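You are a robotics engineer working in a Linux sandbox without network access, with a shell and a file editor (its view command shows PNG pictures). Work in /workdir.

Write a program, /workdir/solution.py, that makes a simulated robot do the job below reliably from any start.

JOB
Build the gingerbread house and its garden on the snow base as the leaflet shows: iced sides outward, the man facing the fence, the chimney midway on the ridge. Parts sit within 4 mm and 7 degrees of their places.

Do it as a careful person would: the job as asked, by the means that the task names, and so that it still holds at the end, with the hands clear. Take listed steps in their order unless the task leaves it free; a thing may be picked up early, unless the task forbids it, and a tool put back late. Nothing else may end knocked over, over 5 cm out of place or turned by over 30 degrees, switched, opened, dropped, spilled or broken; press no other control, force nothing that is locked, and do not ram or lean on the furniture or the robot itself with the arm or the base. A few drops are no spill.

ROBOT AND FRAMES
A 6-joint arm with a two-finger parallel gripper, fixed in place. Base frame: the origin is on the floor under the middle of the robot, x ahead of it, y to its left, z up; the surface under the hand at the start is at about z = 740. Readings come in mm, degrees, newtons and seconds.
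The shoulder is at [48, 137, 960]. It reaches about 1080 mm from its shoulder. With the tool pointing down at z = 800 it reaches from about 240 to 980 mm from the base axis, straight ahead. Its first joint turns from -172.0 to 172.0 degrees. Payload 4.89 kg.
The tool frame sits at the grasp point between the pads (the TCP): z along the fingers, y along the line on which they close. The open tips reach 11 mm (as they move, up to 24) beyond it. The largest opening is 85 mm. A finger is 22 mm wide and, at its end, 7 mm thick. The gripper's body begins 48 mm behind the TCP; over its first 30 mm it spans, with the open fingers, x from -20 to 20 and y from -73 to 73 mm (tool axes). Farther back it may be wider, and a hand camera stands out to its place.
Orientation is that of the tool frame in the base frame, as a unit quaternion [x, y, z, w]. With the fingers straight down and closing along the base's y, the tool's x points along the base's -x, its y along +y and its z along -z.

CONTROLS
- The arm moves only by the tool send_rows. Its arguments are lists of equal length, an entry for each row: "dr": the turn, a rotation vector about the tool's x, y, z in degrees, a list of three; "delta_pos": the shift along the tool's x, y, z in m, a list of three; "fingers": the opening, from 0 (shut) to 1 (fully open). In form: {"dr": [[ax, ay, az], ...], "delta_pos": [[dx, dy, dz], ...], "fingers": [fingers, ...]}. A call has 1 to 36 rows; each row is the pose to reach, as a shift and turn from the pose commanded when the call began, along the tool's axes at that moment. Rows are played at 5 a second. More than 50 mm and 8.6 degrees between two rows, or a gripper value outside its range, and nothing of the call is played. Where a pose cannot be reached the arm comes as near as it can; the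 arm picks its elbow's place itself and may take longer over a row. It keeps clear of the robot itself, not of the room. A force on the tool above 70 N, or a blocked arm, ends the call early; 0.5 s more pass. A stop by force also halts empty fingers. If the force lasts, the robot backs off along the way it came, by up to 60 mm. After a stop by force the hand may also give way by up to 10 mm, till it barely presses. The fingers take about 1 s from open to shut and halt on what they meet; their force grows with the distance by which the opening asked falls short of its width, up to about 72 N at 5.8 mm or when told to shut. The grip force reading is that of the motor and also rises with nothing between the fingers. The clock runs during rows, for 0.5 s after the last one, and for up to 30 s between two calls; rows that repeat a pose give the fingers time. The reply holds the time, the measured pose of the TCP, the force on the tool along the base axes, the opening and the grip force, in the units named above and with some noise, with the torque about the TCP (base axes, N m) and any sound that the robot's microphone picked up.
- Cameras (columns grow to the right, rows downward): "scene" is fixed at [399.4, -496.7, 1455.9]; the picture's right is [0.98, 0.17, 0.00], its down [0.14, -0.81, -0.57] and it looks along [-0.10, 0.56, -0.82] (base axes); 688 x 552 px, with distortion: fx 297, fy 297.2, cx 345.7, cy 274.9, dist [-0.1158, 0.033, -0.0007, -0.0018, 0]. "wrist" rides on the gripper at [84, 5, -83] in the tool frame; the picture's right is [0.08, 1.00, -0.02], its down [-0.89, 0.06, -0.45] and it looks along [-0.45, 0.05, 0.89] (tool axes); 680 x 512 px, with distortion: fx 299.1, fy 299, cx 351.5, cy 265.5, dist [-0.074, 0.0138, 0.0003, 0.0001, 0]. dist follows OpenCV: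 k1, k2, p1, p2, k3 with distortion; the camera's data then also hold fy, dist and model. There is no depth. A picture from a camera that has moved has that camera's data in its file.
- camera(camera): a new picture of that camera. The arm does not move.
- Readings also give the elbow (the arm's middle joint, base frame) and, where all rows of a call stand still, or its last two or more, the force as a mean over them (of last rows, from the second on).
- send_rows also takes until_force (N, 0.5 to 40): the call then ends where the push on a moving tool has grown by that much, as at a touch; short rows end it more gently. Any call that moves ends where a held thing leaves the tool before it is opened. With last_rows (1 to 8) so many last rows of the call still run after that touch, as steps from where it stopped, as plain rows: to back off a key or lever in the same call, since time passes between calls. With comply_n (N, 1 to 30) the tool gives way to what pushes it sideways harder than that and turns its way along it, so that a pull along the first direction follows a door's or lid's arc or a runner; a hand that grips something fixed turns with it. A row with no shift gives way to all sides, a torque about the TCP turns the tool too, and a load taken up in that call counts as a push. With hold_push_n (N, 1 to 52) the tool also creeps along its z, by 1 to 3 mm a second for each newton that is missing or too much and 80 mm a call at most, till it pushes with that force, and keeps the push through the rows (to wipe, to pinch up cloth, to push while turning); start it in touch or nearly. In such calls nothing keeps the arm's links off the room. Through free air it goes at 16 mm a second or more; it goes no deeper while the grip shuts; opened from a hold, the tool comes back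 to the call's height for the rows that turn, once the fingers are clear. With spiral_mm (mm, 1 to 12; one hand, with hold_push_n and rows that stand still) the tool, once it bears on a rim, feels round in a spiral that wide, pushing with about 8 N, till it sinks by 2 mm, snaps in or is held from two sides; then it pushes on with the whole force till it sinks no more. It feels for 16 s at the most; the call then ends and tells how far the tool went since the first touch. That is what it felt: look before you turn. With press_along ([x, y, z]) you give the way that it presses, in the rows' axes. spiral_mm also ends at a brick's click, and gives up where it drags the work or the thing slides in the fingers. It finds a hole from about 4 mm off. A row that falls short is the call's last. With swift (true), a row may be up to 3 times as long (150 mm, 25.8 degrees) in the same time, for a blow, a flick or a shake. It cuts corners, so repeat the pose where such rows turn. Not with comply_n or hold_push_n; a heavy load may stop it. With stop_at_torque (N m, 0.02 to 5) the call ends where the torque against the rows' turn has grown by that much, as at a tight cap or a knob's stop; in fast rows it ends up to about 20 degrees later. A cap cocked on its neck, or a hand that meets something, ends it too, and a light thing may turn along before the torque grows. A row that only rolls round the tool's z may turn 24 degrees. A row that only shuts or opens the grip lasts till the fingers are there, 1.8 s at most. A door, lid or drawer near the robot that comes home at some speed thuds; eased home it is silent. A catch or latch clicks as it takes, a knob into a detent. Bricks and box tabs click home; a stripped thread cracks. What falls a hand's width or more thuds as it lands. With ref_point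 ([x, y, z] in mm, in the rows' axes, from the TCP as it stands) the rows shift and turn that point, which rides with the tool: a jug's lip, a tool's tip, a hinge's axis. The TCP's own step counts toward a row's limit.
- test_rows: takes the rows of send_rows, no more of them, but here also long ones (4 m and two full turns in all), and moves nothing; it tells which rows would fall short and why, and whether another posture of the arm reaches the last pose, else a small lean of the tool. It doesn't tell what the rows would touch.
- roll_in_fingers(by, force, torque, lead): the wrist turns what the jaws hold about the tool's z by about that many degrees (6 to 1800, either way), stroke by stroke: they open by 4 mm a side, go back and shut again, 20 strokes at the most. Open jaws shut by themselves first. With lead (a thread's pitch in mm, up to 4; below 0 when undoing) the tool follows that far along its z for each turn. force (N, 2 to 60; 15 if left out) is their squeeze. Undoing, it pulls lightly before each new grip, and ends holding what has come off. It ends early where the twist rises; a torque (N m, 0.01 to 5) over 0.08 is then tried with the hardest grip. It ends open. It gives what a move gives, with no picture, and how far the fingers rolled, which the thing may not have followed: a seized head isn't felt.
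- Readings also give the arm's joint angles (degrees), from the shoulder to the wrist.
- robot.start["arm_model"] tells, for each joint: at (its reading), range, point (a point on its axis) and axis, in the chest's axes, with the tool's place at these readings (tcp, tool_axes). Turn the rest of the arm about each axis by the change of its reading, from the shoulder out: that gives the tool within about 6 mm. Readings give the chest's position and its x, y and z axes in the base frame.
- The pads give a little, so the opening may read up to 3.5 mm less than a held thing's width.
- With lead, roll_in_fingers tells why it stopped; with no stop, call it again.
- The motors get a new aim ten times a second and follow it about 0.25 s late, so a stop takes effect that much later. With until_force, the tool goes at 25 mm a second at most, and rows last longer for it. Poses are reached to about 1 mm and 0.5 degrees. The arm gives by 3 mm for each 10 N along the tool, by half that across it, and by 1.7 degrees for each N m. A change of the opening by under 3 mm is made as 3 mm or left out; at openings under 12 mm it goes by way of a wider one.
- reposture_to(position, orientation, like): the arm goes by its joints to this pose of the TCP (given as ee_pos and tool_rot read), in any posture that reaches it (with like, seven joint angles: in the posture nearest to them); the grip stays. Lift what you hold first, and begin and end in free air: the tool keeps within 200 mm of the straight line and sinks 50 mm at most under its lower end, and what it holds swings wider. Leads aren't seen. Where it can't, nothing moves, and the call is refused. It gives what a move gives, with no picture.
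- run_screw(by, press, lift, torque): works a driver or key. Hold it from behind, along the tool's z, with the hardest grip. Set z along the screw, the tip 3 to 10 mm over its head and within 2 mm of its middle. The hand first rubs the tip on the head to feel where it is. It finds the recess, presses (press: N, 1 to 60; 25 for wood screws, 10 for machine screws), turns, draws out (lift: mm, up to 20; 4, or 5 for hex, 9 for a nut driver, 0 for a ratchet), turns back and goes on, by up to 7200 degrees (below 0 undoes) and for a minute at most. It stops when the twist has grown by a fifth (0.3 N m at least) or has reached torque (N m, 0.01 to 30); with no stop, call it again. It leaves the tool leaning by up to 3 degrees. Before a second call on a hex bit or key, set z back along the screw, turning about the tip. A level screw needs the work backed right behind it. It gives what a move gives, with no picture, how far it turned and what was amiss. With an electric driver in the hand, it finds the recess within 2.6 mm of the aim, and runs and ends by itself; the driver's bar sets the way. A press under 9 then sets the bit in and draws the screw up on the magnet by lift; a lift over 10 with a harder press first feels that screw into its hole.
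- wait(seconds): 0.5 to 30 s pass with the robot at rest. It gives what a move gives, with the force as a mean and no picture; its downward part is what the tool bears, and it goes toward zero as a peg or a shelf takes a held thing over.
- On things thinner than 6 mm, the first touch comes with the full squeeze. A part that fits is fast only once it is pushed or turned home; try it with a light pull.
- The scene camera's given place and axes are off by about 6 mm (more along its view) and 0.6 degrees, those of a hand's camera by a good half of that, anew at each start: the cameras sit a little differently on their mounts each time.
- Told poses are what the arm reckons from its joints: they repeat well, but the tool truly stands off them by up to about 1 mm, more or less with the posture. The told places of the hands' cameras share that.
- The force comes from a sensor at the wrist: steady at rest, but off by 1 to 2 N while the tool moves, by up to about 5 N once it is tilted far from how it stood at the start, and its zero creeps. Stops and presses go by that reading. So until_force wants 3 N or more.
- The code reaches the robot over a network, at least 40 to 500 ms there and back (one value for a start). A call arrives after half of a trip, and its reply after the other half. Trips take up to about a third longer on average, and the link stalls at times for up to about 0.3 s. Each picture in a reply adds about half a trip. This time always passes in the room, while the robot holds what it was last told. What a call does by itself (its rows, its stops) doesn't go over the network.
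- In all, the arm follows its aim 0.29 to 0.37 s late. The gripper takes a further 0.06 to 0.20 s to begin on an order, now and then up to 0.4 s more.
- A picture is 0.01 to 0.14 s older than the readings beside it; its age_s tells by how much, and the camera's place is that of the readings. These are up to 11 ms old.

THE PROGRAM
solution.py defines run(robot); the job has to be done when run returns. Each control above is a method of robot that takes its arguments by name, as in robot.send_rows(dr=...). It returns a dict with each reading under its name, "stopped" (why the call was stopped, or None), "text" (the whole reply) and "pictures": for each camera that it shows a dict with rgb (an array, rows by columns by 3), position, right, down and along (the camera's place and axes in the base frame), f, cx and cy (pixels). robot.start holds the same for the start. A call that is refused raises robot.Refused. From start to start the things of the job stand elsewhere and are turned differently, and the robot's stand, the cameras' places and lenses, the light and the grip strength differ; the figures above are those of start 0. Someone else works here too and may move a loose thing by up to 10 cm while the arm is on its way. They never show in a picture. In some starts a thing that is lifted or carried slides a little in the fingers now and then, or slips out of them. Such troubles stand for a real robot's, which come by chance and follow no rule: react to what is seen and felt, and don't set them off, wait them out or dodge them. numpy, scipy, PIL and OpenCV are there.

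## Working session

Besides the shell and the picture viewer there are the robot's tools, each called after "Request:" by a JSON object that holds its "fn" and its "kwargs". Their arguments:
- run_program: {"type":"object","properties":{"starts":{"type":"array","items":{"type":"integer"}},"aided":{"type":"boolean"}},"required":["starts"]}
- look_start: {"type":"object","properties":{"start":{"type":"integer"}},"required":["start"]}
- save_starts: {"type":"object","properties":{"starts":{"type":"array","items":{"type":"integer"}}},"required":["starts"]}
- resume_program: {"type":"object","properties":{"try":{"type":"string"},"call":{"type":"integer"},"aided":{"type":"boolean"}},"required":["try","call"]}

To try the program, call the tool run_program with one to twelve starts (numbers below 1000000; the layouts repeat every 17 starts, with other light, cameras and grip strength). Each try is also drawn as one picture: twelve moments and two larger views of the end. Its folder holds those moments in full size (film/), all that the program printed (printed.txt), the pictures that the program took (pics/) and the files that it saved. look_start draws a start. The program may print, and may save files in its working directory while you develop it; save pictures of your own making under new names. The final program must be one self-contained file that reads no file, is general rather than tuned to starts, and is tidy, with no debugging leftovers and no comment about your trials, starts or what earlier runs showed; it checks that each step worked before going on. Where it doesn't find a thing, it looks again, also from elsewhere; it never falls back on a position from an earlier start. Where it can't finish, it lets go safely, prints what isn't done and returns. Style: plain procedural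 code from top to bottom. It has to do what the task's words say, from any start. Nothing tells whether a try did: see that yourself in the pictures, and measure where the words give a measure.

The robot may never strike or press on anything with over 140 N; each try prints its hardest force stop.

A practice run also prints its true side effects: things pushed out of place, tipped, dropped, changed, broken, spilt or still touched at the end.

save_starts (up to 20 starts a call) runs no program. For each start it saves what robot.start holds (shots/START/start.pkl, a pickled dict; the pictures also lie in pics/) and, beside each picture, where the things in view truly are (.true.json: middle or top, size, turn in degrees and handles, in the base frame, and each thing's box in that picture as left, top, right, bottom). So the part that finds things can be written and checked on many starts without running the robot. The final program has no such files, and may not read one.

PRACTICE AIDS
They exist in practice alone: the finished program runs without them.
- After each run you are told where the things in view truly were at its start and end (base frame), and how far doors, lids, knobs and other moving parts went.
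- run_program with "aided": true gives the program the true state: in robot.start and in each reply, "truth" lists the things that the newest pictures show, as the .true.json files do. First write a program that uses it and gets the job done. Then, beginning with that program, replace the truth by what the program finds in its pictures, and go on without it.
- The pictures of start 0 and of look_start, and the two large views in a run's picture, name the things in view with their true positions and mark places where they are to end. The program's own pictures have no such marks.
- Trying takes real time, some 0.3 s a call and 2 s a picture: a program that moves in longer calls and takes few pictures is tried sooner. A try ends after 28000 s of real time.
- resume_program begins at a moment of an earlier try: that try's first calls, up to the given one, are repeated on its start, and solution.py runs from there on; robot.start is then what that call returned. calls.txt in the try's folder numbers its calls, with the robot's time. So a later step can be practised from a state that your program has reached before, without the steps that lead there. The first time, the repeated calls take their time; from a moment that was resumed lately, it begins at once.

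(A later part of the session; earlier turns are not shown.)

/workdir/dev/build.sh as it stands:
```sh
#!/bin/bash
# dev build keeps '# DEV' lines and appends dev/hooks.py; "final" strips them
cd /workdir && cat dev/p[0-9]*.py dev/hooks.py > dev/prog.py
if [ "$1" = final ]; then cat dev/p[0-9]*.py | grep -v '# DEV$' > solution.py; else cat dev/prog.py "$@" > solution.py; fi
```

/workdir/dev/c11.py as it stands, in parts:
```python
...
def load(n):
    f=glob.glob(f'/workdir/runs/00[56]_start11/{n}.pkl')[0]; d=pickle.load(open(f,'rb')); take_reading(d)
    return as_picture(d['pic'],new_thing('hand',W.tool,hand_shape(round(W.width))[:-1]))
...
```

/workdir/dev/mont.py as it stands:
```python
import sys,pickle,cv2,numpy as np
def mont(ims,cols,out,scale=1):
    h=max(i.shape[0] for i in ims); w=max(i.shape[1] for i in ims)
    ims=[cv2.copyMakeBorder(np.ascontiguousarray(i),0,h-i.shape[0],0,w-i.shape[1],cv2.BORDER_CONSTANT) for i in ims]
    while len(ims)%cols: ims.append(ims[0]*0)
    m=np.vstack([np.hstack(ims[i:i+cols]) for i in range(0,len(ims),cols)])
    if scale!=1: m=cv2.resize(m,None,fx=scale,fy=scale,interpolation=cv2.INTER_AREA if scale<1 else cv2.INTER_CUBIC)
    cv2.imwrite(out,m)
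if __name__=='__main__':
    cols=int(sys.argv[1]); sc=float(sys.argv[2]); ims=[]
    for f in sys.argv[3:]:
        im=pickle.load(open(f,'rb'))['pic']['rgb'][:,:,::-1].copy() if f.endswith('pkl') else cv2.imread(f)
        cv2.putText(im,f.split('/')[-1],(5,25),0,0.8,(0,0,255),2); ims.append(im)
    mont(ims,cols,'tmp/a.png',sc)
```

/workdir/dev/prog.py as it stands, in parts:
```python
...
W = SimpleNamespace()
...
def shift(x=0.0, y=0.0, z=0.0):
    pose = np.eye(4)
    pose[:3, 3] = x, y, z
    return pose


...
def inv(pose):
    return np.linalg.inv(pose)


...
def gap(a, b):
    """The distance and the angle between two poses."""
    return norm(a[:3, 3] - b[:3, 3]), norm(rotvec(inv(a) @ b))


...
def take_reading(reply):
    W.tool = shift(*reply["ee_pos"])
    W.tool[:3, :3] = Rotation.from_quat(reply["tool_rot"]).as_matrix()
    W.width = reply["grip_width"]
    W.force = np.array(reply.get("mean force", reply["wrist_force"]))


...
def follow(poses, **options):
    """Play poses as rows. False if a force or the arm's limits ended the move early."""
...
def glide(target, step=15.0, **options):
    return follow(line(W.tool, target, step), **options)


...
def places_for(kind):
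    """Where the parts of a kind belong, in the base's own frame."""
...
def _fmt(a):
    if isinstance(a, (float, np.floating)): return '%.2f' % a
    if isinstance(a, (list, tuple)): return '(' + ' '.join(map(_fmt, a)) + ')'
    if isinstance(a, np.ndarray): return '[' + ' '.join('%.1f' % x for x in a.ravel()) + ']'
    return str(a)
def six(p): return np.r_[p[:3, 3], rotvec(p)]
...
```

```bash
cd /workdir; cat runs/011*/log.txt | cut -c1-200
```

```text
c56 p29 t84 find wall rack (0.69 0 0) [754.5 453.2 733.8]
c56 p29 t84 find figure rack (0.47 0.06 0) [714.9 -100.2 733.3]
c56 p29 t84 find roof (0.67 0 0) [583.4 457.1 734.4]
c56 p29 t84 find roof (0.70 0 0) [582.2 -67.2 734.2]
c56 p29 t84 find chimney (0.62 0 0) [411.7 402.5 734.2]
c56 p29 t84 find pop (0.57 0 0) [343.4 133.4 737.5]
c56 p29 t84 find pop (0.60 0 0) [606.7 19.1 736.8]
c56 p29 t84 find red gumdrop (0.88 0.20 0.01) [862.8 -79.4 734.5]
c56 p29 t84 find yellow gumdrop (0.52 0.37 0.25) [513.7 -222.3 734.9]
c74 p38 t134 closer (0.56 0.24 0.21 0.23 0.09 0.08)
c74 p38 t134 find purple gumdrop (0.92 0.33 0.21) [375.7 -90.0 734.9]
c74 p38 t134 found 1.02 [606.2 214.0 734.6 -0.0 -0.0 -175.4] [-1.8 0.1 4.1 -0.2 -0.0 -0.1] 24
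c79 p40 t157 evidence wall rack [-3.0 -0.9 -2.5 -1.4 4.0] [-0.0 -0.4 -0.5 -0.3 -0.0 0.3]
c83 p42 t170 evidence wall rack [3.0 1.0 2.6 1.3 4.0] [0.1 0.0 0.0 -0.0 -0.0 -0.0]
c87 p44 t183 evidence wall rack [3.0 1.8 2.7 1.6 4.0] [-0.0 0.3 -0.1 0.1 0.1 -0.0]
c92 p46 t199 evidence figure rack [-3.0] [-0.3 -0.0 0.3 -0.3 -0.3 0.0]
c92 p46 t199 == window gable 3.07 [0.0 0.0 86.0] [-0.2 -0.1 -61.2] [0.0 0.0 -7.1]
c98 p48 t214 check window gable 0.74 0.58 [0.1 -0.4 -0.5 -0.1 -0.1 -0.2]
c108 p48 t225 gripped 7.14 6.70 [0.1 0.1 -0.5] [-0.1 0.1 -0.0 -0.5 -0.1 0.0]
c110 p49 t227 in hand 0.69 0.27 [0.6 -0.0 -1.6 0.1 -0.2 0.1] 6.70
c116 p50 t235 in hand 0.69 0.23 [-0.0 -0.2 -0.6 0.2 0.7 0.1] 6.70
c116 p50 t235 base 0.67 [-0.3 -0.0 0.1 0.0 0.0 0.0]
c121 p50 t241 REPLY stopped in row 8: the force on the tool changed by as much as was asked; the commanded pose now lies on the row's line, as far along as the tool got {'stopped in row 8': "the force
c121 p50 t241 insert (0 0) False -1.72 [0.2 0.0 0.3] [1.2 -0.1 -1.7 -0.0 -0.3 0.1]
c127 p52 t248 check window gable 0.79 0.47 [-0.6 -0.2 -0.2 -0.3 0.0 -0.2]
c127 p52 t248 placed window gable [0.2 -0.4 -1.8 -0.3 -0.3 -0.1]
c127 p52 t248 == side wall 2.90 [0.0 0.0 35.2] [-0.2 -0.0 -57.0] [0.0 0.0 -91.2]
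c132 p54 t259 check side wall 0.67 0.64 [0.3 -0.1 -0.2 -0.0 0.0 -0.6]
c142 p54 t271 gripped 7.14 6.70 [-0.3 -0.2 -0.4] [0.2 -0.1 0.3 0.0 -0.1 0.3]
c144 p55 t273 in hand 0.70 0.13 [-1.0 -0.2 0.3 0.1 0.9 -0.1] 6.70
c150 p56 t280 in hand 0.75 0.04 [0.0 -0.1 0.1 -0.0 0.5 0.0] 6.70
c150 p56 t280 base 0.57 [-0.3 -0.3 0.1 0.0 0.0 -0.2]
c155 p56 t286 REPLY stopped in row 8: the force on the tool changed by as much as was asked; the commanded pose now lies on the row's line, as far along as the tool got {'stopped in row 8': "the force
c155 p56 t286 insert (0 0) False -1.60 [-0.7 0.4 0.6] [0.3 -0.2 -1.6 -0.1 0.1 -0.2]
c161 p58 t293 check side wall 0.82 0.38 [-0.5 -0.7 0.5 -0.5 -0.2 0.2]
c161 p58 t293 placed side wall [-0.5 -1.2 -1.0 -0.6 -0.1 -0.3]
c161 p58 t293 == side wall 9.54 [-34.8 0.0 64.2] [-0.2 -0.1 -60.8] [0.0 0.0 92.5]
c166 p60 t303 check side wall 0.73 0.70 [-0.3 -0.1 0.2 -0.1 0.0 -0.5]
c176 p60 t313 gripped 7.14 6.70 [0.1 -0.3 -0.1] [-0.3 -0.4 0.1 0.3 0.5 -0.3]
c178 p61 t315 in hand 0.74 0.35 [-2.7 -0.3 1.9 0.1 0.2 0.1] 6.70
c184 p62 t326 in hand 0.89 0.03 [-1.1 -0.3 0.4 -0.0 -0.3 0.2] 6.70
c184 p62 t326 base 0.74 [-0.4 -0.4 0.1 0.0 0.0 -0.1]
c189 p62 t332 REPLY stopped in row 8: the force on the tool changed by as much as was asked; the commanded pose now lies on the row's line, as far along as the tool got {'stopped in row 8': "the force
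c189 p62 t332 insert (0 0) False -0.82 [0.3 0.3 -0.3] [-0.3 0.2 -0.9 0.0 0.2 -0.3]
c195 p64 t338 check side wall 0.76 0.40 [1.0 -0.2 -1.0 -0.3 -0.0 -0.1]
c195 p64 t338 placed side wall [0.3 -0.4 -1.8 -0.2 0.1 -0.4]
c195 p64 t338 == door gable 2.73 [0.0 0.0 79.3] [-0.2 -0.1 120.1] [0.0 0.0 4.3]
c200 p66 t347 check door gable 0.72 0.73 [-0.1 -0.1 -0.2 -0.0 0.0 -0.2]
c210 p66 t358 gripped 7.14 6.70 [0.2 0.1 -0.2] [-0.0 0.2 0.5 0.5 0.0 -0.2]
c212 p67 t360 in hand 0.67 0.77 [-0.9 -0.4 -0.4 -0.3 0.3 -0.1] 6.70
c218 p68 t368 in hand 0.68 0.44 [-0.9 -0.1 -0.8 -0.2 0.3 -0.0] 6.70
c218 p68 t368 base 0.65 [0.3 -0.0 0.3 0.0 0.0 0.0]
c223 p68 t375 REPLY stopped in row 8: the force on the tool changed by as much as was asked; the commanded pose now lies on the row's line, as far along as the tool got {'stopped in row 8': "the force
c223 p68 t375 insert (0 0) False -2.30 [0.4 0.3 0.5] [-0.1 -0.3 -2.3 0.1 -0.1 0.2]
c229 p70 t383 check door gable 0.74 0.58 [-0.5 0.2 0.4 -0.0 0.4 -0.3]
c229 p70 t383 placed door gable [-0.4 -0.1 -1.6 0.1 0.2 -0.1]
c229 p70 t383 == roof 2.20 [0.0 -4.7 10.8] [0.1 0.0 -18.1] [40.0 1.4 -1.7]
c234 p72 t392 check roof 0.78 0.75 [-0.3 0.0 -0.3 0.2 0.1 0.0]
c244 p72 t402 gripped 22.44 21.60 [-0.0 0.5 -0.4] [-0.6 -0.2 0.5 0.0 0.4 0.3]
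c246 p73 t404 in hand 0.64 0.46 [-0.7 0.2 2.4 -0.1 -3.4 -0.2] 21.60
c252 p74 t412 in hand 0.59 0.67 [-0.8 0.1 3.5 -0.1 -2.7 -0.2] 21.60
c252 p74 t412 base 0.73 [-0.2 0.2 -0.5 -0.0 0.1 0.1]
c257 p74 t418 REPLY stopped in row 10: the force on the tool changed by as much as was asked; the commanded pose now lies on the row's line, as far along as the tool got {'stopped in row 10': "the for
c257 p74 t418 insert (0 0) False -1.92 [-0.8 2.0 -1.1] [-0.4 -0.1 -1.9 -0.2 0.2 0.1]
c263 p76 t424 check roof 0.75 0.73 [0.3 -1.2 0.7 0.5 -0.2 -0.2]
c263 p76 t424 placed roof [-0.3 -1.0 -1.7 0.3 0.0 0.0]
c263 p76 t424 == roof 2.20 [0.0 -4.7 10.8] [0.1 -0.3 -147.5] [-40.0 -0.6 -0.7]
c268 p78 t436 check roof 0.68 0.74 [-0.1 0.8 -0.5 -0.2 0.0 0.0]
c278 p78 t446 gripped 22.44 21.60 [0.4 0.1 -0.4] [0.2 -0.1 0.3 -0.3 0.0 -0.1]
c280 p79 t448 in hand 0.57 0.59 [-1.7 0.1 3.5 0.3 -0.3 0.0] 21.60
c286 p80 t459 in hand 0.55 0.43 [-0.6 0.0 2.3 0.1 -2.7 -0.2] 21.60
c286 p80 t459 base 0.67 [-0.0 0.2 -0.2 -0.0 -0.0 -0.0]
c291 p80 t465 REPLY stopped in row 9: the force on the tool changed by as much as was asked; the commanded pose now lies on the row's line, as far along as the tool got {'stopped in row 9': "the force
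c291 p80 t465 insert (0 0) False -0.87 [1.1 -2.0 0.4] [-0.2 0.2 -0.9 0.1 -0.2 -0.1]
c297 p82 t472 check roof 0.75 0.67 [0.2 -2.1 0.3 -0.3 0.2 0.1]
c297 p82 t472 placed roof [-0.1 -1.6 -0.7 -0.2 -0.1 0.0]
c297 p82 t472 == chimney 0.93 [0.0 0.0 10.4] [0.1 0.1 -102.9] [0.0 0.0 88.7]
c302 p84 t482 check chimney 0.67 0.75 [0.2 -0.3 0.0 0.1 -0.1 -0.4]
c312 p84 t493 gripped 32.03 33.60 [0.4 0.3 -0.1] [-0.3 0.4 0.2 -0.3 0.4 0.1]
c314 p85 t495 in hand 0.70 0.65 [0.1 -0.0 -0.1 0.0 -0.7 -0.0] 33.60
c321 p86 t508 in hand 0.63 0.44 [2.1 -0.0 -3.0 0.0 -1.5 -0.0] 33.60
c321 p86 t508 base 0.57 [-0.8 -0.2 -0.1 0.0 0.0 0.1]
c326 p86 t514 REPLY stopped in row 9: the force on the tool changed by as much as was asked; the commanded pose now lies on the row's line, as far along as the tool got {'stopped in row 9': "the force
c326 p86 t514 insert (0 0) False -0.28 [0.5 -0.3 0.1] [0.3 0.1 -0.3 -0.1 -0.2 0.1]
c332 p88 t521 check chimney 0.57 0.76 [0.0 0.2 0.2 0.4 0.4 -0.3]
c332 p88 t521 placed chimney [-0.5 0.1 -0.2 0.3 0.2 -0.0]
c332 p88 t521 == lower tree 1.75 [0.0 0.0 36.2] [-0.3 -0.4 76.7] [0.0 0.0 -1.7]
c337 p90 t530 check lower tree 0.60 0.36 [0.2 -0.2 -0.2 0.1 0.0 -0.1]
c347 p90 t541 gripped 6.12 5.90 [0.2 0.2 -0.1] [-0.4 -0.6 0.6 0.0 0.4 -0.2]
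c349 p91 t543 in hand 0.68 0.19 [-0.7 -0.3 1.4 -0.1 0.9 -0.1] 5.90
c355 p92 t552 in hand 0.67 0.09 [-1.0 -0.0 1.9 -0.1 1.7 0.0] 5.90
c355 p92 t552 base 0.63 [-0.3 -0.1 0.1 0.0 0.0 0.0]
c360 p92 t558 REPLY stopped in row 5: the force on the tool changed by as much as was asked; the commanded pose now lies on the row's line, as far along as the tool got {'stopped in row 5': "the force
c360 p92 t558 insert (0 0) False 7.63 [1.1 -0.3 -0.5] [0.7 -0.5 7.6 -0.0 -0.3 0.1]
c365 p92 t563 REPLY stopped in row 5: the force on the tool changed by as much as was asked; the commanded pose now lies on the row's line, as far along as the tool got {'stopped in row 5': "the force
c365 p92 t563 insert (1.50 0) False 7.33 [0.8 0.6 -0.6] [1.6 -0.1 7.3 0.2 0.3 0.1]
c370 p92 t568 REPLY stopped in row 5: the force on the tool changed by as much as was asked; the commanded pose now lies on the row's line, as far along as the tool got {'stopped in row 5': "the force
c370 p92 t568 insert (-1.50 0) False 8.73 [0.6 0.6 -0.3] [-0.8 -0.4 8.7 -0.0 -0.3 0.1]
c375 p92 t573 REPLY stopped in row 4: the force on the tool changed by as much as was asked; the commanded pose now lies on the row's line, as far along as the tool got {'stopped in row 4': "the force
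c375 p92 t573 insert (0 1.50) False 9.83 [0.7 0.5 0.0] [0.3 2.4 9.8 0.3 0.1 -0.3]
c380 p92 t578 REPLY stopped in row 4: the force on the tool changed by as much as was asked; the commanded pose now lies on the row's line, as far along as the tool got {'stopped in row 4': "the force
c380 p92 t578 insert (0 -1.50) False 8.83 [0.3 0.1 0.0] [0.5 -1.0 8.8 -0.1 0.0 0.2]
c385 p92 t583 REPLY stopped in row 5: the force on the tool changed by as much as was asked; the commanded pose now lies on the row's line, as far along as the tool got {'stopped in row 5': "the force
c385 p92 t583 insert (3 0) False 9.13 [-0.2 0.1 0.0] [2.9 0.7 9.1 0.4 0.2 -0.2]
c390 p92 t588 REPLY stopped in row 4: the force on the tool changed by as much as was asked; the commanded pose now lies on the row's line, as far along as the tool got {'stopped in row 4': "the force
c390 p92 t588 insert (-3 0) False 9.73 [0.4 -0.2 0.5] [-3.4 -0.4 9.7 -0.2 0.0 -0.3]
c396 p94 t595 check lower tree 0.34 0.24 [0.5 -0.8 0.3 0.0 -0.2 2.0]
c396 p94 t595 placed lower tree [-3.6 -0.5 9.9 -0.2 0.0 -0.3]
c396 p94 t595 == lower tree 2.12 [-5.0 0.0 36.2] [-4.9 13.9 71.9] [-15.0 -0.3 -1.0]
c401 p96 t604 check lower tree 0.61 0.39 [0.3 -0.4 0.1 0.1 0.0 -0.0]
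c411 p96 t616 gripped 6.12 5.90 [0.2 0.2 1.0] [0.1 -0.0 0.4 0.2 0.3 -0.0]
c413 p97 t618 in hand 0.68 0.45 [-0.6 -0.0 0.6 -0.2 0.5 -0.0] 5.90
c417 p98 t624 in hand 0.72 0.21 [-0.5 -0.0 -0.1 -0.1 0.8 -0.0] 5.90
c417 p98 t624 base 0.60 [0.1 -0.1 0.1 0.0 0.0 -0.2]
c422 p98 t630 REPLY stopped in row 8: the force on the tool changed by as much as was asked; the commanded pose now lies on the row's line, as far along as the tool got {'stopped in row 8': "the force
c422 p98 t630 insert (0 0) False -2.13 [0.6 -0.9 0.7] [-0.0 0.7 -2.1 0.1 -0.2 0.2]
c428 p100 t638 check lower tree 0.66 0.31 [-0.0 -0.5 -0.7 -0.3 0.5 -0.0]
c428 p100 t638 placed lower tree [0.0 0.0 -2.7 -0.1 0.3 -0.0]
c428 p100 t638 == upper tree 5.45 [0.0 0.0 55.0] [-0.2 -0.4 69.2] [0.0 0.0 88.9]
c433 p102 t657 check upper tree 0.71 0.50 [-0.2 -0.3 -0.2 0.1 0.0 0.1]
c443 p102 t667 gripped 6.12 5.90 [0.1 -0.2 -0.4] [-1.2 0.1 0.0 0.1 0.4 0.1]
c445 p103 t669 in hand 0.66 0.38 [-0.8 -0.1 0.5 -0.1 0.8 -0.0] 5.90
c451 p104 t676 in hand 0.66 0.15 [-0.4 -0.0 -0.2 -0.1 0.6 0.0] 5.90
c451 p104 t676 base 0.60 [0.0 0.1 0.1 0.0 0.0 0.0]
c456 p104 t686 REPLY stopped in row 26: the force on the tool changed by as much as was asked; the commanded pose now lies on the row's line, as far along as the tool got {'stopped in row 26': "the fo
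c456 p104 t686 insert (0 0) False -0.65 [0.0 0.1 0.4] [0.4 0.3 -0.7 0.2 -0.1 0.2]
c462 p106 t693 check upper tree 0.69 0.49 [-0.1 -0.8 -0.9 -0.5 1.0 -0.2]
c462 p106 t693 placed upper tree [0.4 -0.4 -1.5 -0.3 0.9 0.1]
c462 p106 t693 == upper tree 6.31 [-19.8 0.0 30.2] [-0.3 -0.4 71.8] [0.0 0.0 90.9]
c467 p108 t705 check upper tree 0.72 0.50 [-0.2 -0.3 -0.3 0.1 0.0 0.2]
c477 p108 t716 gripped 6.12 5.90 [-0.1 0.0 -0.3] [-0.0 0.2 0.3 -0.2 0.2 0.1]
c479 p109 t718 in hand 0.77 0.23 [-2.1 0.0 -1.2 -0.2 0.9 0.1] 5.90
c485 p110 t726 in hand 0.60 0.18 [-2.0 -0.2 1.9 -0.0 -0.4 0.1] 5.90
c485 p110 t726 base 0.53 [-0.2 -0.7 0.6 0.0 0.0 -0.1]
c490 p110 t735 REPLY stopped in row 22: the force on the tool changed by as much as was asked; the commanded pose now lies on the row's line, as far along as the tool got {'stopped in row 22': "the fo
c490 p110 t735 insert (0 0) False 9.16 [0.3 0.0 -0.4] [0.1 -0.3 9.2 0.2 -0.0 -0.2]
c495 p110 t744 REPLY stopped in row 23: the force on the tool changed by as much as was asked; the commanded pose now lies on the row's line, as far along as the tool got {'stopped in row 23': "the fo
c495 p110 t744 insert (1.50 0) False 9.26 [-0.6 0.6 0.8] [1.4 -0.1 9.3 -0.0 -0.2 -0.1]
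c500 p110 t751 REPLY stopped in row 11: the force on the tool changed by as much as was asked; the commanded pose now lies on the row's line, as far along as the tool got {'stopped in row 11': "the fo
c500 p110 t751 insert (-1.50 0) False 36.96 [-0.4 0.5 0.5] [-1.1 -0.9 36.8 -0.1 0.3 -0.1]
c505 p110 t760 REPLY stopped in row 23: the force on the tool changed by as much as was asked; the commanded pose now lies on the row's line, as far along as the tool got {'stopped in row 23': "the fo
c505 p110 t760 insert (0 1.50) False 9.56 [-0.8 0.0 0.9] [-0.4 1.2 9.6 0.1 -0.1 -0.1]
c510 p110 t769 REPLY stopped in row 23: the force on the tool changed by as much as was asked; the commanded pose now lies on the row's line, as far along as the tool got {'stopped in row 23': "the fo
c510 p110 t769 insert (0 -1.50) False 8.06 [-0.1 -0.5 -0.1] [-0.0 -1.2 8.2 -0.0 -0.3 -0.1]
c515 p110 t777 REPLY stopped in row 17: the force on the tool changed by as much as was asked; the commanded pose now lies on the row's line, as far along as the tool got {'stopped in row 17': "the fo
c515 p110 t777 insert (3 0) False 23.96 [0.6 1.0 -0.6] [1.7 -0.3 23.9 -0.2 0.3 0.3]
c520 p110 t784 REPLY stopped in row 12: the force on the tool changed by as much as was asked; the commanded pose now lies on the row's line, as far along as the tool got {'stopped in row 12': "the fo
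c520 p110 t784 insert (-3 0) False 36.16 [-0.5 0.2 -0.4] [-2.9 -0.5 36.2 0.4 -0.1 -0.3]
c526 p112 t792 check upper tree 0.22 0.09 [-3.6 -4.4 1.9 -2.1 -0.4 -0.8]
c526 p112 t792 placed upper tree [-3.2 -1.3 36.8 0.4 -0.1 -0.4]
c526 p112 t792 == purple gumdrop 5.98 [0.0 0.0 13.6] [-0.0 -0.0 -35.5] [0.0 0.0 148.2]
c531 p114 t816 check purple gumdrop 0.90 0.93 [0.0 0.2 -0.4 -0.0 -0.0 2.1]
c541 p114 t826 gripped 16.31 15.10 [0.0 0.7 0.0] [0.9 -0.1 0.0 -0.3 0.5 -0.3]
c543 p115 t828 in hand 0.92 0.88 [-1.2 0.0 -0.6 0.0 -0.8 0.0] 15.10
c549 p116 t840 in hand 0.88 0.41 [-0.6 0.0 -0.9 0.0 0.2 -0.0] 15.10
c549 p116 t840 base 0.56 [-0.9 -0.2 0.2 0.0 0.0 0.0]
c554 p116 t845 REPLY stopped in row 8: the force on the tool changed by as much as was asked; the commanded pose now lies on the row's line, as far along as the tool got {'stopped in row 8': "the forc
c554 p116 t845 insert (0 0) False -0.60 [0.2 -0.2 -0.3] [-0.7 -0.2 -0.6 0.3 0.4 0.1]
c560 p118 t853 check purple gumdrop 0.55 0.93 [-0.5 0.3 3.3 0.7 0.3 -0.0]
c560 p118 t853 placed purple gumdrop [-2.0 -0.1 3.0 1.0 0.7 0.1]
c560 p118 t853 == yellow gumdrop 9.70 [4.4 0.0 15.1] [1.0 -15.0 86.3] [-10.7 -10.6 135.8]
c565 p120 t877 check yellow gumdrop 0.62 0.63 [0.2 0.2 0.1 -0.0 -0.0 0.1]
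c575 p120 t888 gripped 16.31 15.70 [0.8 0.2 -1.0] [-0.2 0.0 0.1 -0.0 -0.0 0.0]
c577 p121 t890 in hand 0.81 0.24 [-0.3 -0.1 0.2 0.0 0.2 -0.0] 15.70
c583 p122 t900 in hand 0.65 0.18 [0.6 0.1 -0.8 -0.0 0.3 0.0] 15.70
c583 p122 t900 base 0.60 [-0.6 -0.2 0.4 0.0 0.0 0.0]
c588 p122 t906 REPLY stopped in row 8: the force on the tool changed by as much as was asked; the commanded pose now lies on the row's line, as far along as the tool got {'stopped in row 8': "the forc
c588 p122 t906 insert (0 0) False -0.55 [0.3 0.0 -1.6] [0.0 0.0 -0.6 -0.0 0.4 0.3]
c594 p124 t913 check yellow gumdrop 0.77 0.46 [-0.1 -0.0 0.3 -0.3 -0.4 -0.0]
c594 p124 t913 placed yellow gumdrop [-0.7 -0.2 0.1 -0.3 0.0 0.3]
c594 p124 t913 == red gumdrop 13.13 [5.8 0.0 22.5] [-30.0 54.7 54.7] [-53.4 -33.0 -22.0]
c599 p126 t937 check red gumdrop 0.83 0.83 [0.4 0.3 -0.3 -0.0 -0.0 0.6]
c609 p126 t947 gripped 16.31 15.70 [0.7 0.2 3.6] [1.0 -0.6 -0.0 -0.1 -0.2 -0.1]
c611 p127 t949 in hand 0.75 0.44 [-2.2 -0.2 1.7 0.1 0.3 0.1] 15.70
c611 p127 t949 TROUBLE the arm's way is blocked
```

```bash
cd /workdir
sed -n 347,360p runs/011*/calls.txt | cut -c1-260; ls runs/011*/ runs/011*/film | head -40 | tr '\n' ' '; ls runs/011*/pics | tail -4; python - <<'E'
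import sys; sys.path.insert(0,'dev')
from mont import *
import glob
F=sorted(glob.glob('runs/011*/pics/*.png')); print(len(F))
F=F[-127:]
ims=[]
for k in (50,74,86,92,104,116,117,118):
    im=cv2.imread(F[k-1]); cv2.putText(im,str(k),(5,25),0,.8,(0,0,255),2); ims.append(im)
mont(ims,4,'tmp/a.png',0.65)
E
```

```text
347 541.0 s send_rows
348 542.9 s send_rows
349 543.0 s camera
350 549.0 s send_rows
351 549.9 s send_rows
352 550.8 s send_rows
353 551.6 s send_rows
354 552.5 s send_rows
355 552.5 s camera
356 553.5 s send_rows
357 554.4 s send_rows
358 555.2 s send_rows
359 556.1 s send_rows
360 557.7 s send_rows
runs/011_start210/: calls.txt film film.png log.txt pics printed.txt solution.py state.pkl  runs/011_start210/film: 00_0s.png 01_20s.png 02_52s.png 03_84s.png 04_169s.png 05_221s.png 06_306s.png 07_388s.png 08_533s.png 09_657s.png 10_873s.png 11_949s.png 648_wrist.json
648_wrist.png
660_wrist.json
660_wrist.png
129
```

View /workdir/tmp/a.png

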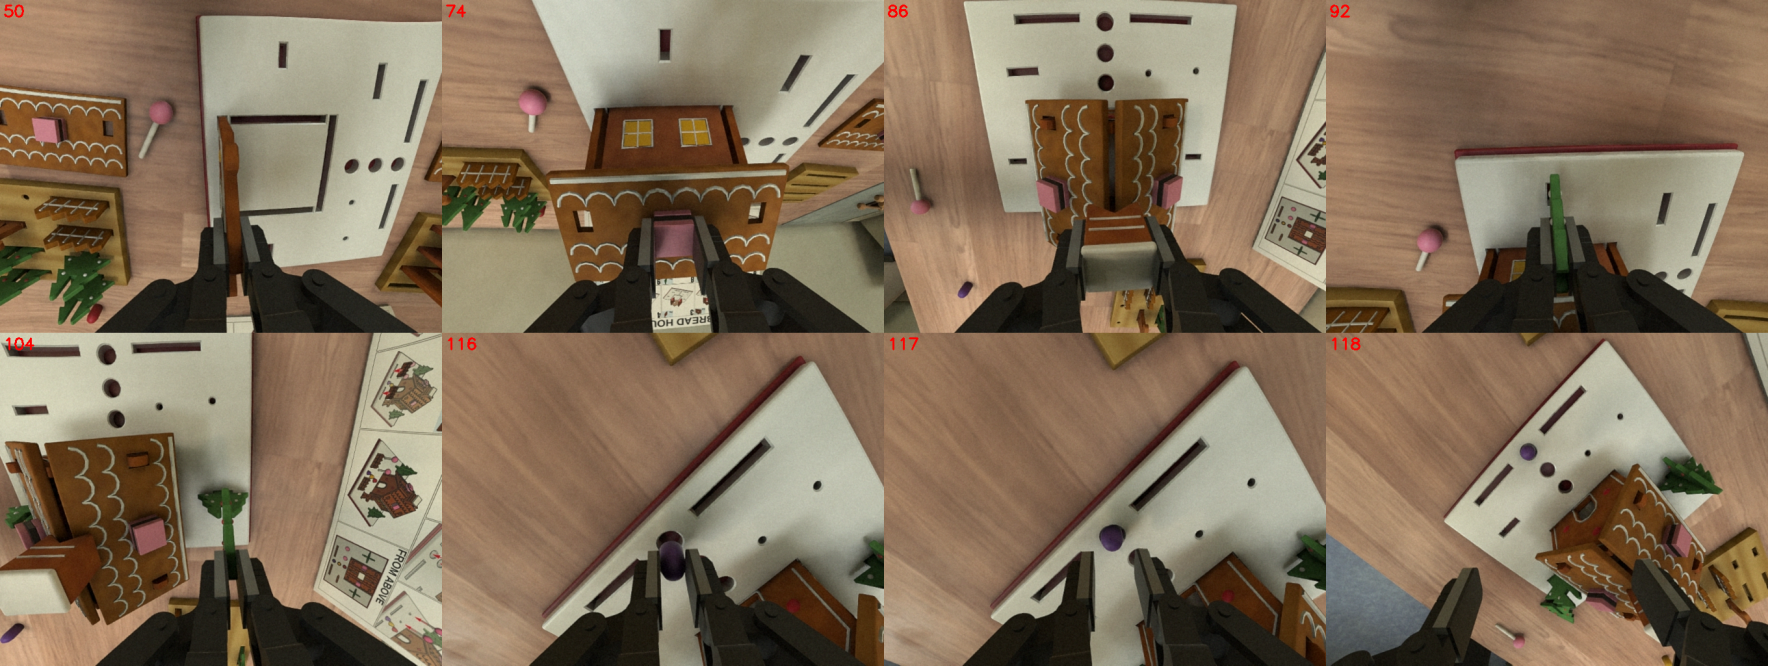

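```bash
cd /workdir && python - <<'E'
import pickle,numpy as np
S=pickle.load(open('runs/011_start210/state.pkl','rb'))
st=[s for s in S['states'] if s['text'].startswith('c355')][-1]
open('dev/x6.py','w').write(f'''
BASE=np.array({st['things'][0][1].tolist()}); GRIP=np.array({st['grip'].tolist()}); W.scale={S['W']['scale']}
'''+'''
def run(robot):
    W.robot=robot; take_reading(robot.start); W.opening=6.12-2.5
    place=BASE@places_for('lower tree')[1]; place=min([BASE@p for p in places_for('lower tree')],key=lambda p:gap(p,W.tool)[0])
    rel=lambda: _fmt(six(inv(place)@W.tool@inv(GRIP)))
    tgt=place@shift(z=25)@GRIP
    out=[]
    for k in range(5): glide(tgt); out.append(rel())
    print('iter',*out); out=[]
    for k in range(3): follow([W.tool]*2); out.append(rel())
    print('still',*out); out=[]
    for k in range(4): follow([tgt]*4); out.append(rel())
    print('iter4',*out); out=[]
    for k in range(10): follow([shift(*place[:3,0]*(0.3 if k<5 else -0.3))@W.tool]); out.append(rel())
    print('steps',*out)
    for name,opt,step in (('uf12',dict(until_force=12),2.5),('c1',dict(until_force=10,comply_n=1),2.5),('sp',None,0)):
        for x,y in ((0,0),(-1,-1),(2,1.5),(-2.5,0)):
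            aim=place@shift(x,y)@GRIP
            glide(shift(z=8)@W.tool); glide(shift(z=14)@aim); glide(shift(z=14)@aim); a=rel()
            if opt: ok=glide(shift(z=-4)@aim,step,**opt)
            else:
                r=robot.send_rows(dr=[[0,0,0]]*10,delta_pos=[[0,0,0]]*10,fingers=[W.opening/85]*10,hold_push_n=8,spiral_mm=4); take_reading(r); ok=[(q,r[q]) for q in r if q not in robot.start and 'force' not in q],r['stopped'],r['t']
            print(name,a,rel(),_fmt(W.force),ok)
''')
E
dev/build.sh dev/x6.py
```

```text
(no output)
```

Request:
{"fn": "resume_program", "kwargs": {"try": "011_start210", "call": 354}}

```text
start 210: the program ran to its end; ended at 692 s after 70 calls; force stops 0; side effects: house trunk1 is still touched; picture: runs/012_start210/film.png
truly, at the start (base frame, mm): snow base middle [607.0, 214.0, 743.0], turned -175.0 degrees; window gable middle [812.0, 446.0, 799.0], turned 83.0 degrees; door gable middle [774.0, 451.0, 799.0], turned 83.0 degrees; side wall middle [736.0, 456.0, 774.0], turned 83.0 degrees; roof panel middle [584.0, 457.0, 746.0], turned -92.0 degrees; lower tree half middle [775.0, -57.0, 775.0], turned 87.0 degrees; upper tree half middle [771.0, -148.0, 774.0], turned -93.0 degrees; biscuit fence middle [698.0, -53.0, 761.0], turned 87.0 degrees; cake pop middle [578.0, 36.0, 742.0], turned -118.0 degrees; side wall middle [697.0, 461.0, 774.0], turned 83.0 degrees; roof panel middle [583.0, -67.0, 746.0], turned -94.0 degrees; lower tree half middle [737.0, -55.0, 775.0], turned 87.0 degrees; upper tree half middle [733.0, -147.0, 774.0], turned -93.0 degrees; biscuit fence middle [659.0, -52.0, 761.0], turned 87.0 degrees; cake pop middle [347.0, 101.0, 742.0], turned 4.0 degrees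; gingerbread man middle [694.0, -145.0, 776.0], turned 87.0 degrees
truly, at the end (base frame, mm): snow base middle [607.0, 214.0, 743.0], turned -175.0 degrees; window gable middle [616.0, 109.0, 801.0], turned 5.0 degrees; door gable middle [607.0, 221.0, 801.0], turned -175.0 degrees; roof panel middle [652.0, 168.0, 841.0], turned 95.0 degrees; lower tree half middle [775.0, -57.0, 775.0], turned 87.0 degrees; upper tree half middle [771.0, -148.0, 774.0], turned -93.0 degrees; biscuit fence middle [698.0, -53.0, 761.0], turned 87.0 degrees; cake pop middle [578.0, 36.0, 742.0], turned -118.0 degrees; roof panel middle [570.0, 162.0, 841.0], turned -85.0 degrees; lower tree half middle [499.0, 163.0, 789.0], turned -1.0 degrees; upper tree half middle [733.0, -147.0, 774.0], turned -93.0 degrees; biscuit fence middle [659.0, -52.0, 761.0], turned 87.0 degrees; cake pop middle [347.0, 101.0, 742.0], turned 4.0 degrees; gingerbread man middle [694.0, -145.0, 776.0], turned 88.0 degrees; biscuit chimney middle [611.0, 164.0, 880.0], turned 5.0 degrees; red gumdrop middle [863.0, -79.0, 747.0], turned 18.0 degrees
-2.1 25.1 0.5 0.1 -5.8] [-0.9 -2.4 24.9 0.5 0.1 -5.8] [-0.4 -3.5 25.8 0.5 0.1 -5.8]
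still [-0.4 -3.4 25.7 0.5 0.1 -5.8] [-0.4 -3.4 25.7 0.5 0.1 -5.8] [-0.4 -3.4 25.7 0.5 0.1 -5.8]
iter4 [-0.4 -3.4 25.7 0.5 0.1 -5.3] [-0.4 -4.1 25.5 0.5 0.1 -5.3] [-0.8 -4.3 24.5 1.1 -0.2 -5.3] [-0.8 -4.3 24.6 1.0 -0.2 -5.3]
steps [-0.3 -5.2 24.8 1.0 -0.2 -5.3] [0.3 -4.8 24.8 1.0 -0.2 -5.3] [0.3 -4.9 24.8 1.0 -0.2 -5.3] [0.3 -4.9 24.8 1.0 -0.2 -5.3] [0.3 -4.9 24.8 1.0 -0.2 -5.3] [0.3 -4.9 24.8 1.0 -0.2 -5.3] [0.3 -4.9 24.8 1.0 -0.2 -5.3] [0.3 -4.9 24.8 1.0 -0.2 -5.3] [0.3 -4.9 24.8 1.0 -0.2 -5.3] [-0.5 -5.4 25.6 1.0 -0.2 -5.3]
uf12 [-0.5 -5.1 30.8 1.0 -0.2 -4.8] [-0.5 -7.1 23.8 1.0 -0.2 -4.8] [0.0 -0.5 -0.5] False
uf12 [-0.1 -7.5 29.5 1.4 0.1 -4.3] [-0.2 -7.6 25.3 1.3 0.1 -4.3] [0.1 0.3 -0.7] False
uf12 [-0.2 -8.4 30.4 1.4 0.1 -4.3] [-0.2 -8.5 26.2 1.4 0.1 -4.3] [0.1 0.4 -0.3] False
uf12 [-0.3 -8.4 31.5 1.3 0.1 -4.3] [0.1 -7.9 27.2 1.9 -0.2 -3.9] [0.2 0.3 -0.2] False
c1 [-0.3 -9.4 32.7 1.9 -0.2 -3.9] [0.1 -9.0 28.6 1.9 -0.2 -3.9] [-0.2 0.2 -0.6] False
c1 [0.3 -9.2 35.1 1.9 -0.2 -3.9] [-0.0 -9.2 30.2 1.9 -0.2 -3.9] [0.1 -0.1 -0.9] False
c1 [-0.1 -9.3 35.7 1.8 0.3 -3.9] [-0.4 -9.3 32.0 1.8 0.3 -3.9] [-0.6 0.3 -0.2] False
c1 [-0.2 -9.3 37.2 1.8 0.3 -3.9] [-0.5 -9.4 32.5 1.8 0.3 -3.9] [-0.2 0.6 0.1] False
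sp [-0.3 -9.3 37.5 1.8 0.3 -3.9] [-0.8 -8.2 9.7 1.8 0.2 -4.8] [-0.2 0.3 6.4] ([('out of reach, approached as far as the arm can', 'row 10 (row 10: joint 6 at its end (1 is at the shoulder); short by 0.0 mm and 0.0 degrees)'), ('the tool went since the first touch', [0.4, -1.0, -0.3])], None, 630.7)
sp [0.2 -8.2 14.7 1.8 -0.1 -4.2] [-0.0 -7.1 9.4 1.8 0.2 -4.3] [0.1 0.3 7.0] ([('out of reach, approached as far as the arm can', 'row 10 (row 10: joint 6 at its end (1 is at the shoulder); short by 0.0 mm and 0.0 degrees)'), ('the tool went since the first touch', [-0.4, -1.0, -0.3])], None, 651.0)
sp [1.2 -6.9 14.5 1.8 0.2 -4.3] [1.2 -6.2 9.0 1.4 0.1 -5.0] [0.0 0.2 6.9] ([('out of reach, approached as far as the arm can', 'row 10 (row 10: joint 6 at its end (1 is at the shoulder); short by 0.0 mm and 0.0 degrees)'), ('the tool went since the first touch', [0.0, -1.3, -0.4])], None, 671.3)
sp [1.6 -6.2 14.4 1.6 -0.3 -4.4] [0.9 -5.1 8.6 1.8 0.3 -5.0] [0.0 0.4 7.0] ([('out of reach, approached as far as the arm can', 'row 10 (row 10: joint 6 at its end (1 is at the shoulder); short by 0.0 mm and 0.0 degrees)'), ('the tool went since the first touch', [-0.1, -0.7, -0.4])], None, 691.6)
```

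```bash
cd /workdir && ls dev runs && wc -l dev/*.py && cat dev/build.sh
```

```text
dev:
ba.py
build.sh
c11.py
data.py
hooks.py
m1.py
m2.py
m3.py
mont.py
p1_motion.py
p2_shapes.py
p3_vision.py
p4_finding.py
p5_things.py
p6_travel.py
p7_icing.py
p8_plan.py
p9_job.py
prog.py
t1.py
t10.py
t11.py
t12.py
t13.py
t2.py
t3.py
t4.py
t5.py
t6.py
t7.py
t8.py
t9.py
x1.py
x2.py
x3.py
x4.py
x5.py
x6.py
xlib.py

runs:
002_start1
003_start1
005_start11
006_start11
007_start102
007_start103
007_start104
007_start105
007_start106
007_start107
007_start108
007_start109
007_start110
008_start111
008_start112
008_start113
008_start114
008_start115
008_start116
008_start117
008_start118
008_start3
009_start204
009_start205
009_start206
009_start207
009_start208
009_start209
009_start210
009_start211
009_start212
010_start210
010_start211
011_start210
012_start210
    51 dev/ba.py
    12 dev/c11.py
    36 dev/data.py
    42 dev/hooks.py
    27 dev/m1.py
    22 dev/m2.py
    30 dev/m3.py
    14 dev/mont.py
   156 dev/p1_motion.py
   236 dev/p2_shapes.py
   220 dev/p3_vision.py
    80 dev/p4_finding.py
   216 dev/p5_things.py
   221 dev/p6_travel.py
    92 dev/p7_icing.py
   122 dev/p8_plan.py
   132 dev/p9_job.py
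  1517 dev/prog.py
    19 dev/t1.py
    18 dev/t10.py
    16 dev/t11.py
    11 dev/t12.py
    14 dev/t13.py
    55 dev/t2.py
    10 dev/t3.py
    14 dev/t4.py
    20 dev/t5.py
    13 dev/t6.py
    16 dev/t7.py
    28 dev/t8.py
    30 dev/t9.py
    26 dev/x1.py
    21 dev/x2.py
    36 dev/x3.py
    30 dev/x4.py
    33 dev/x5.py
    25 dev/x6.py
    78 dev/xlib.py
  3739 total
#!/bin/bash
# dev build keeps '# DEV' lines and appends dev/hooks.py; "final" strips them
cd /workdir && cat dev/p[0-9]*.py dev/hooks.py > dev/prog.py
if [ "$1" = final ]; then cat dev/p[0-9]*.py | grep -v '# DEV$' > solution.py; else cat dev/prog.py "$@" > solution.py; fi
```

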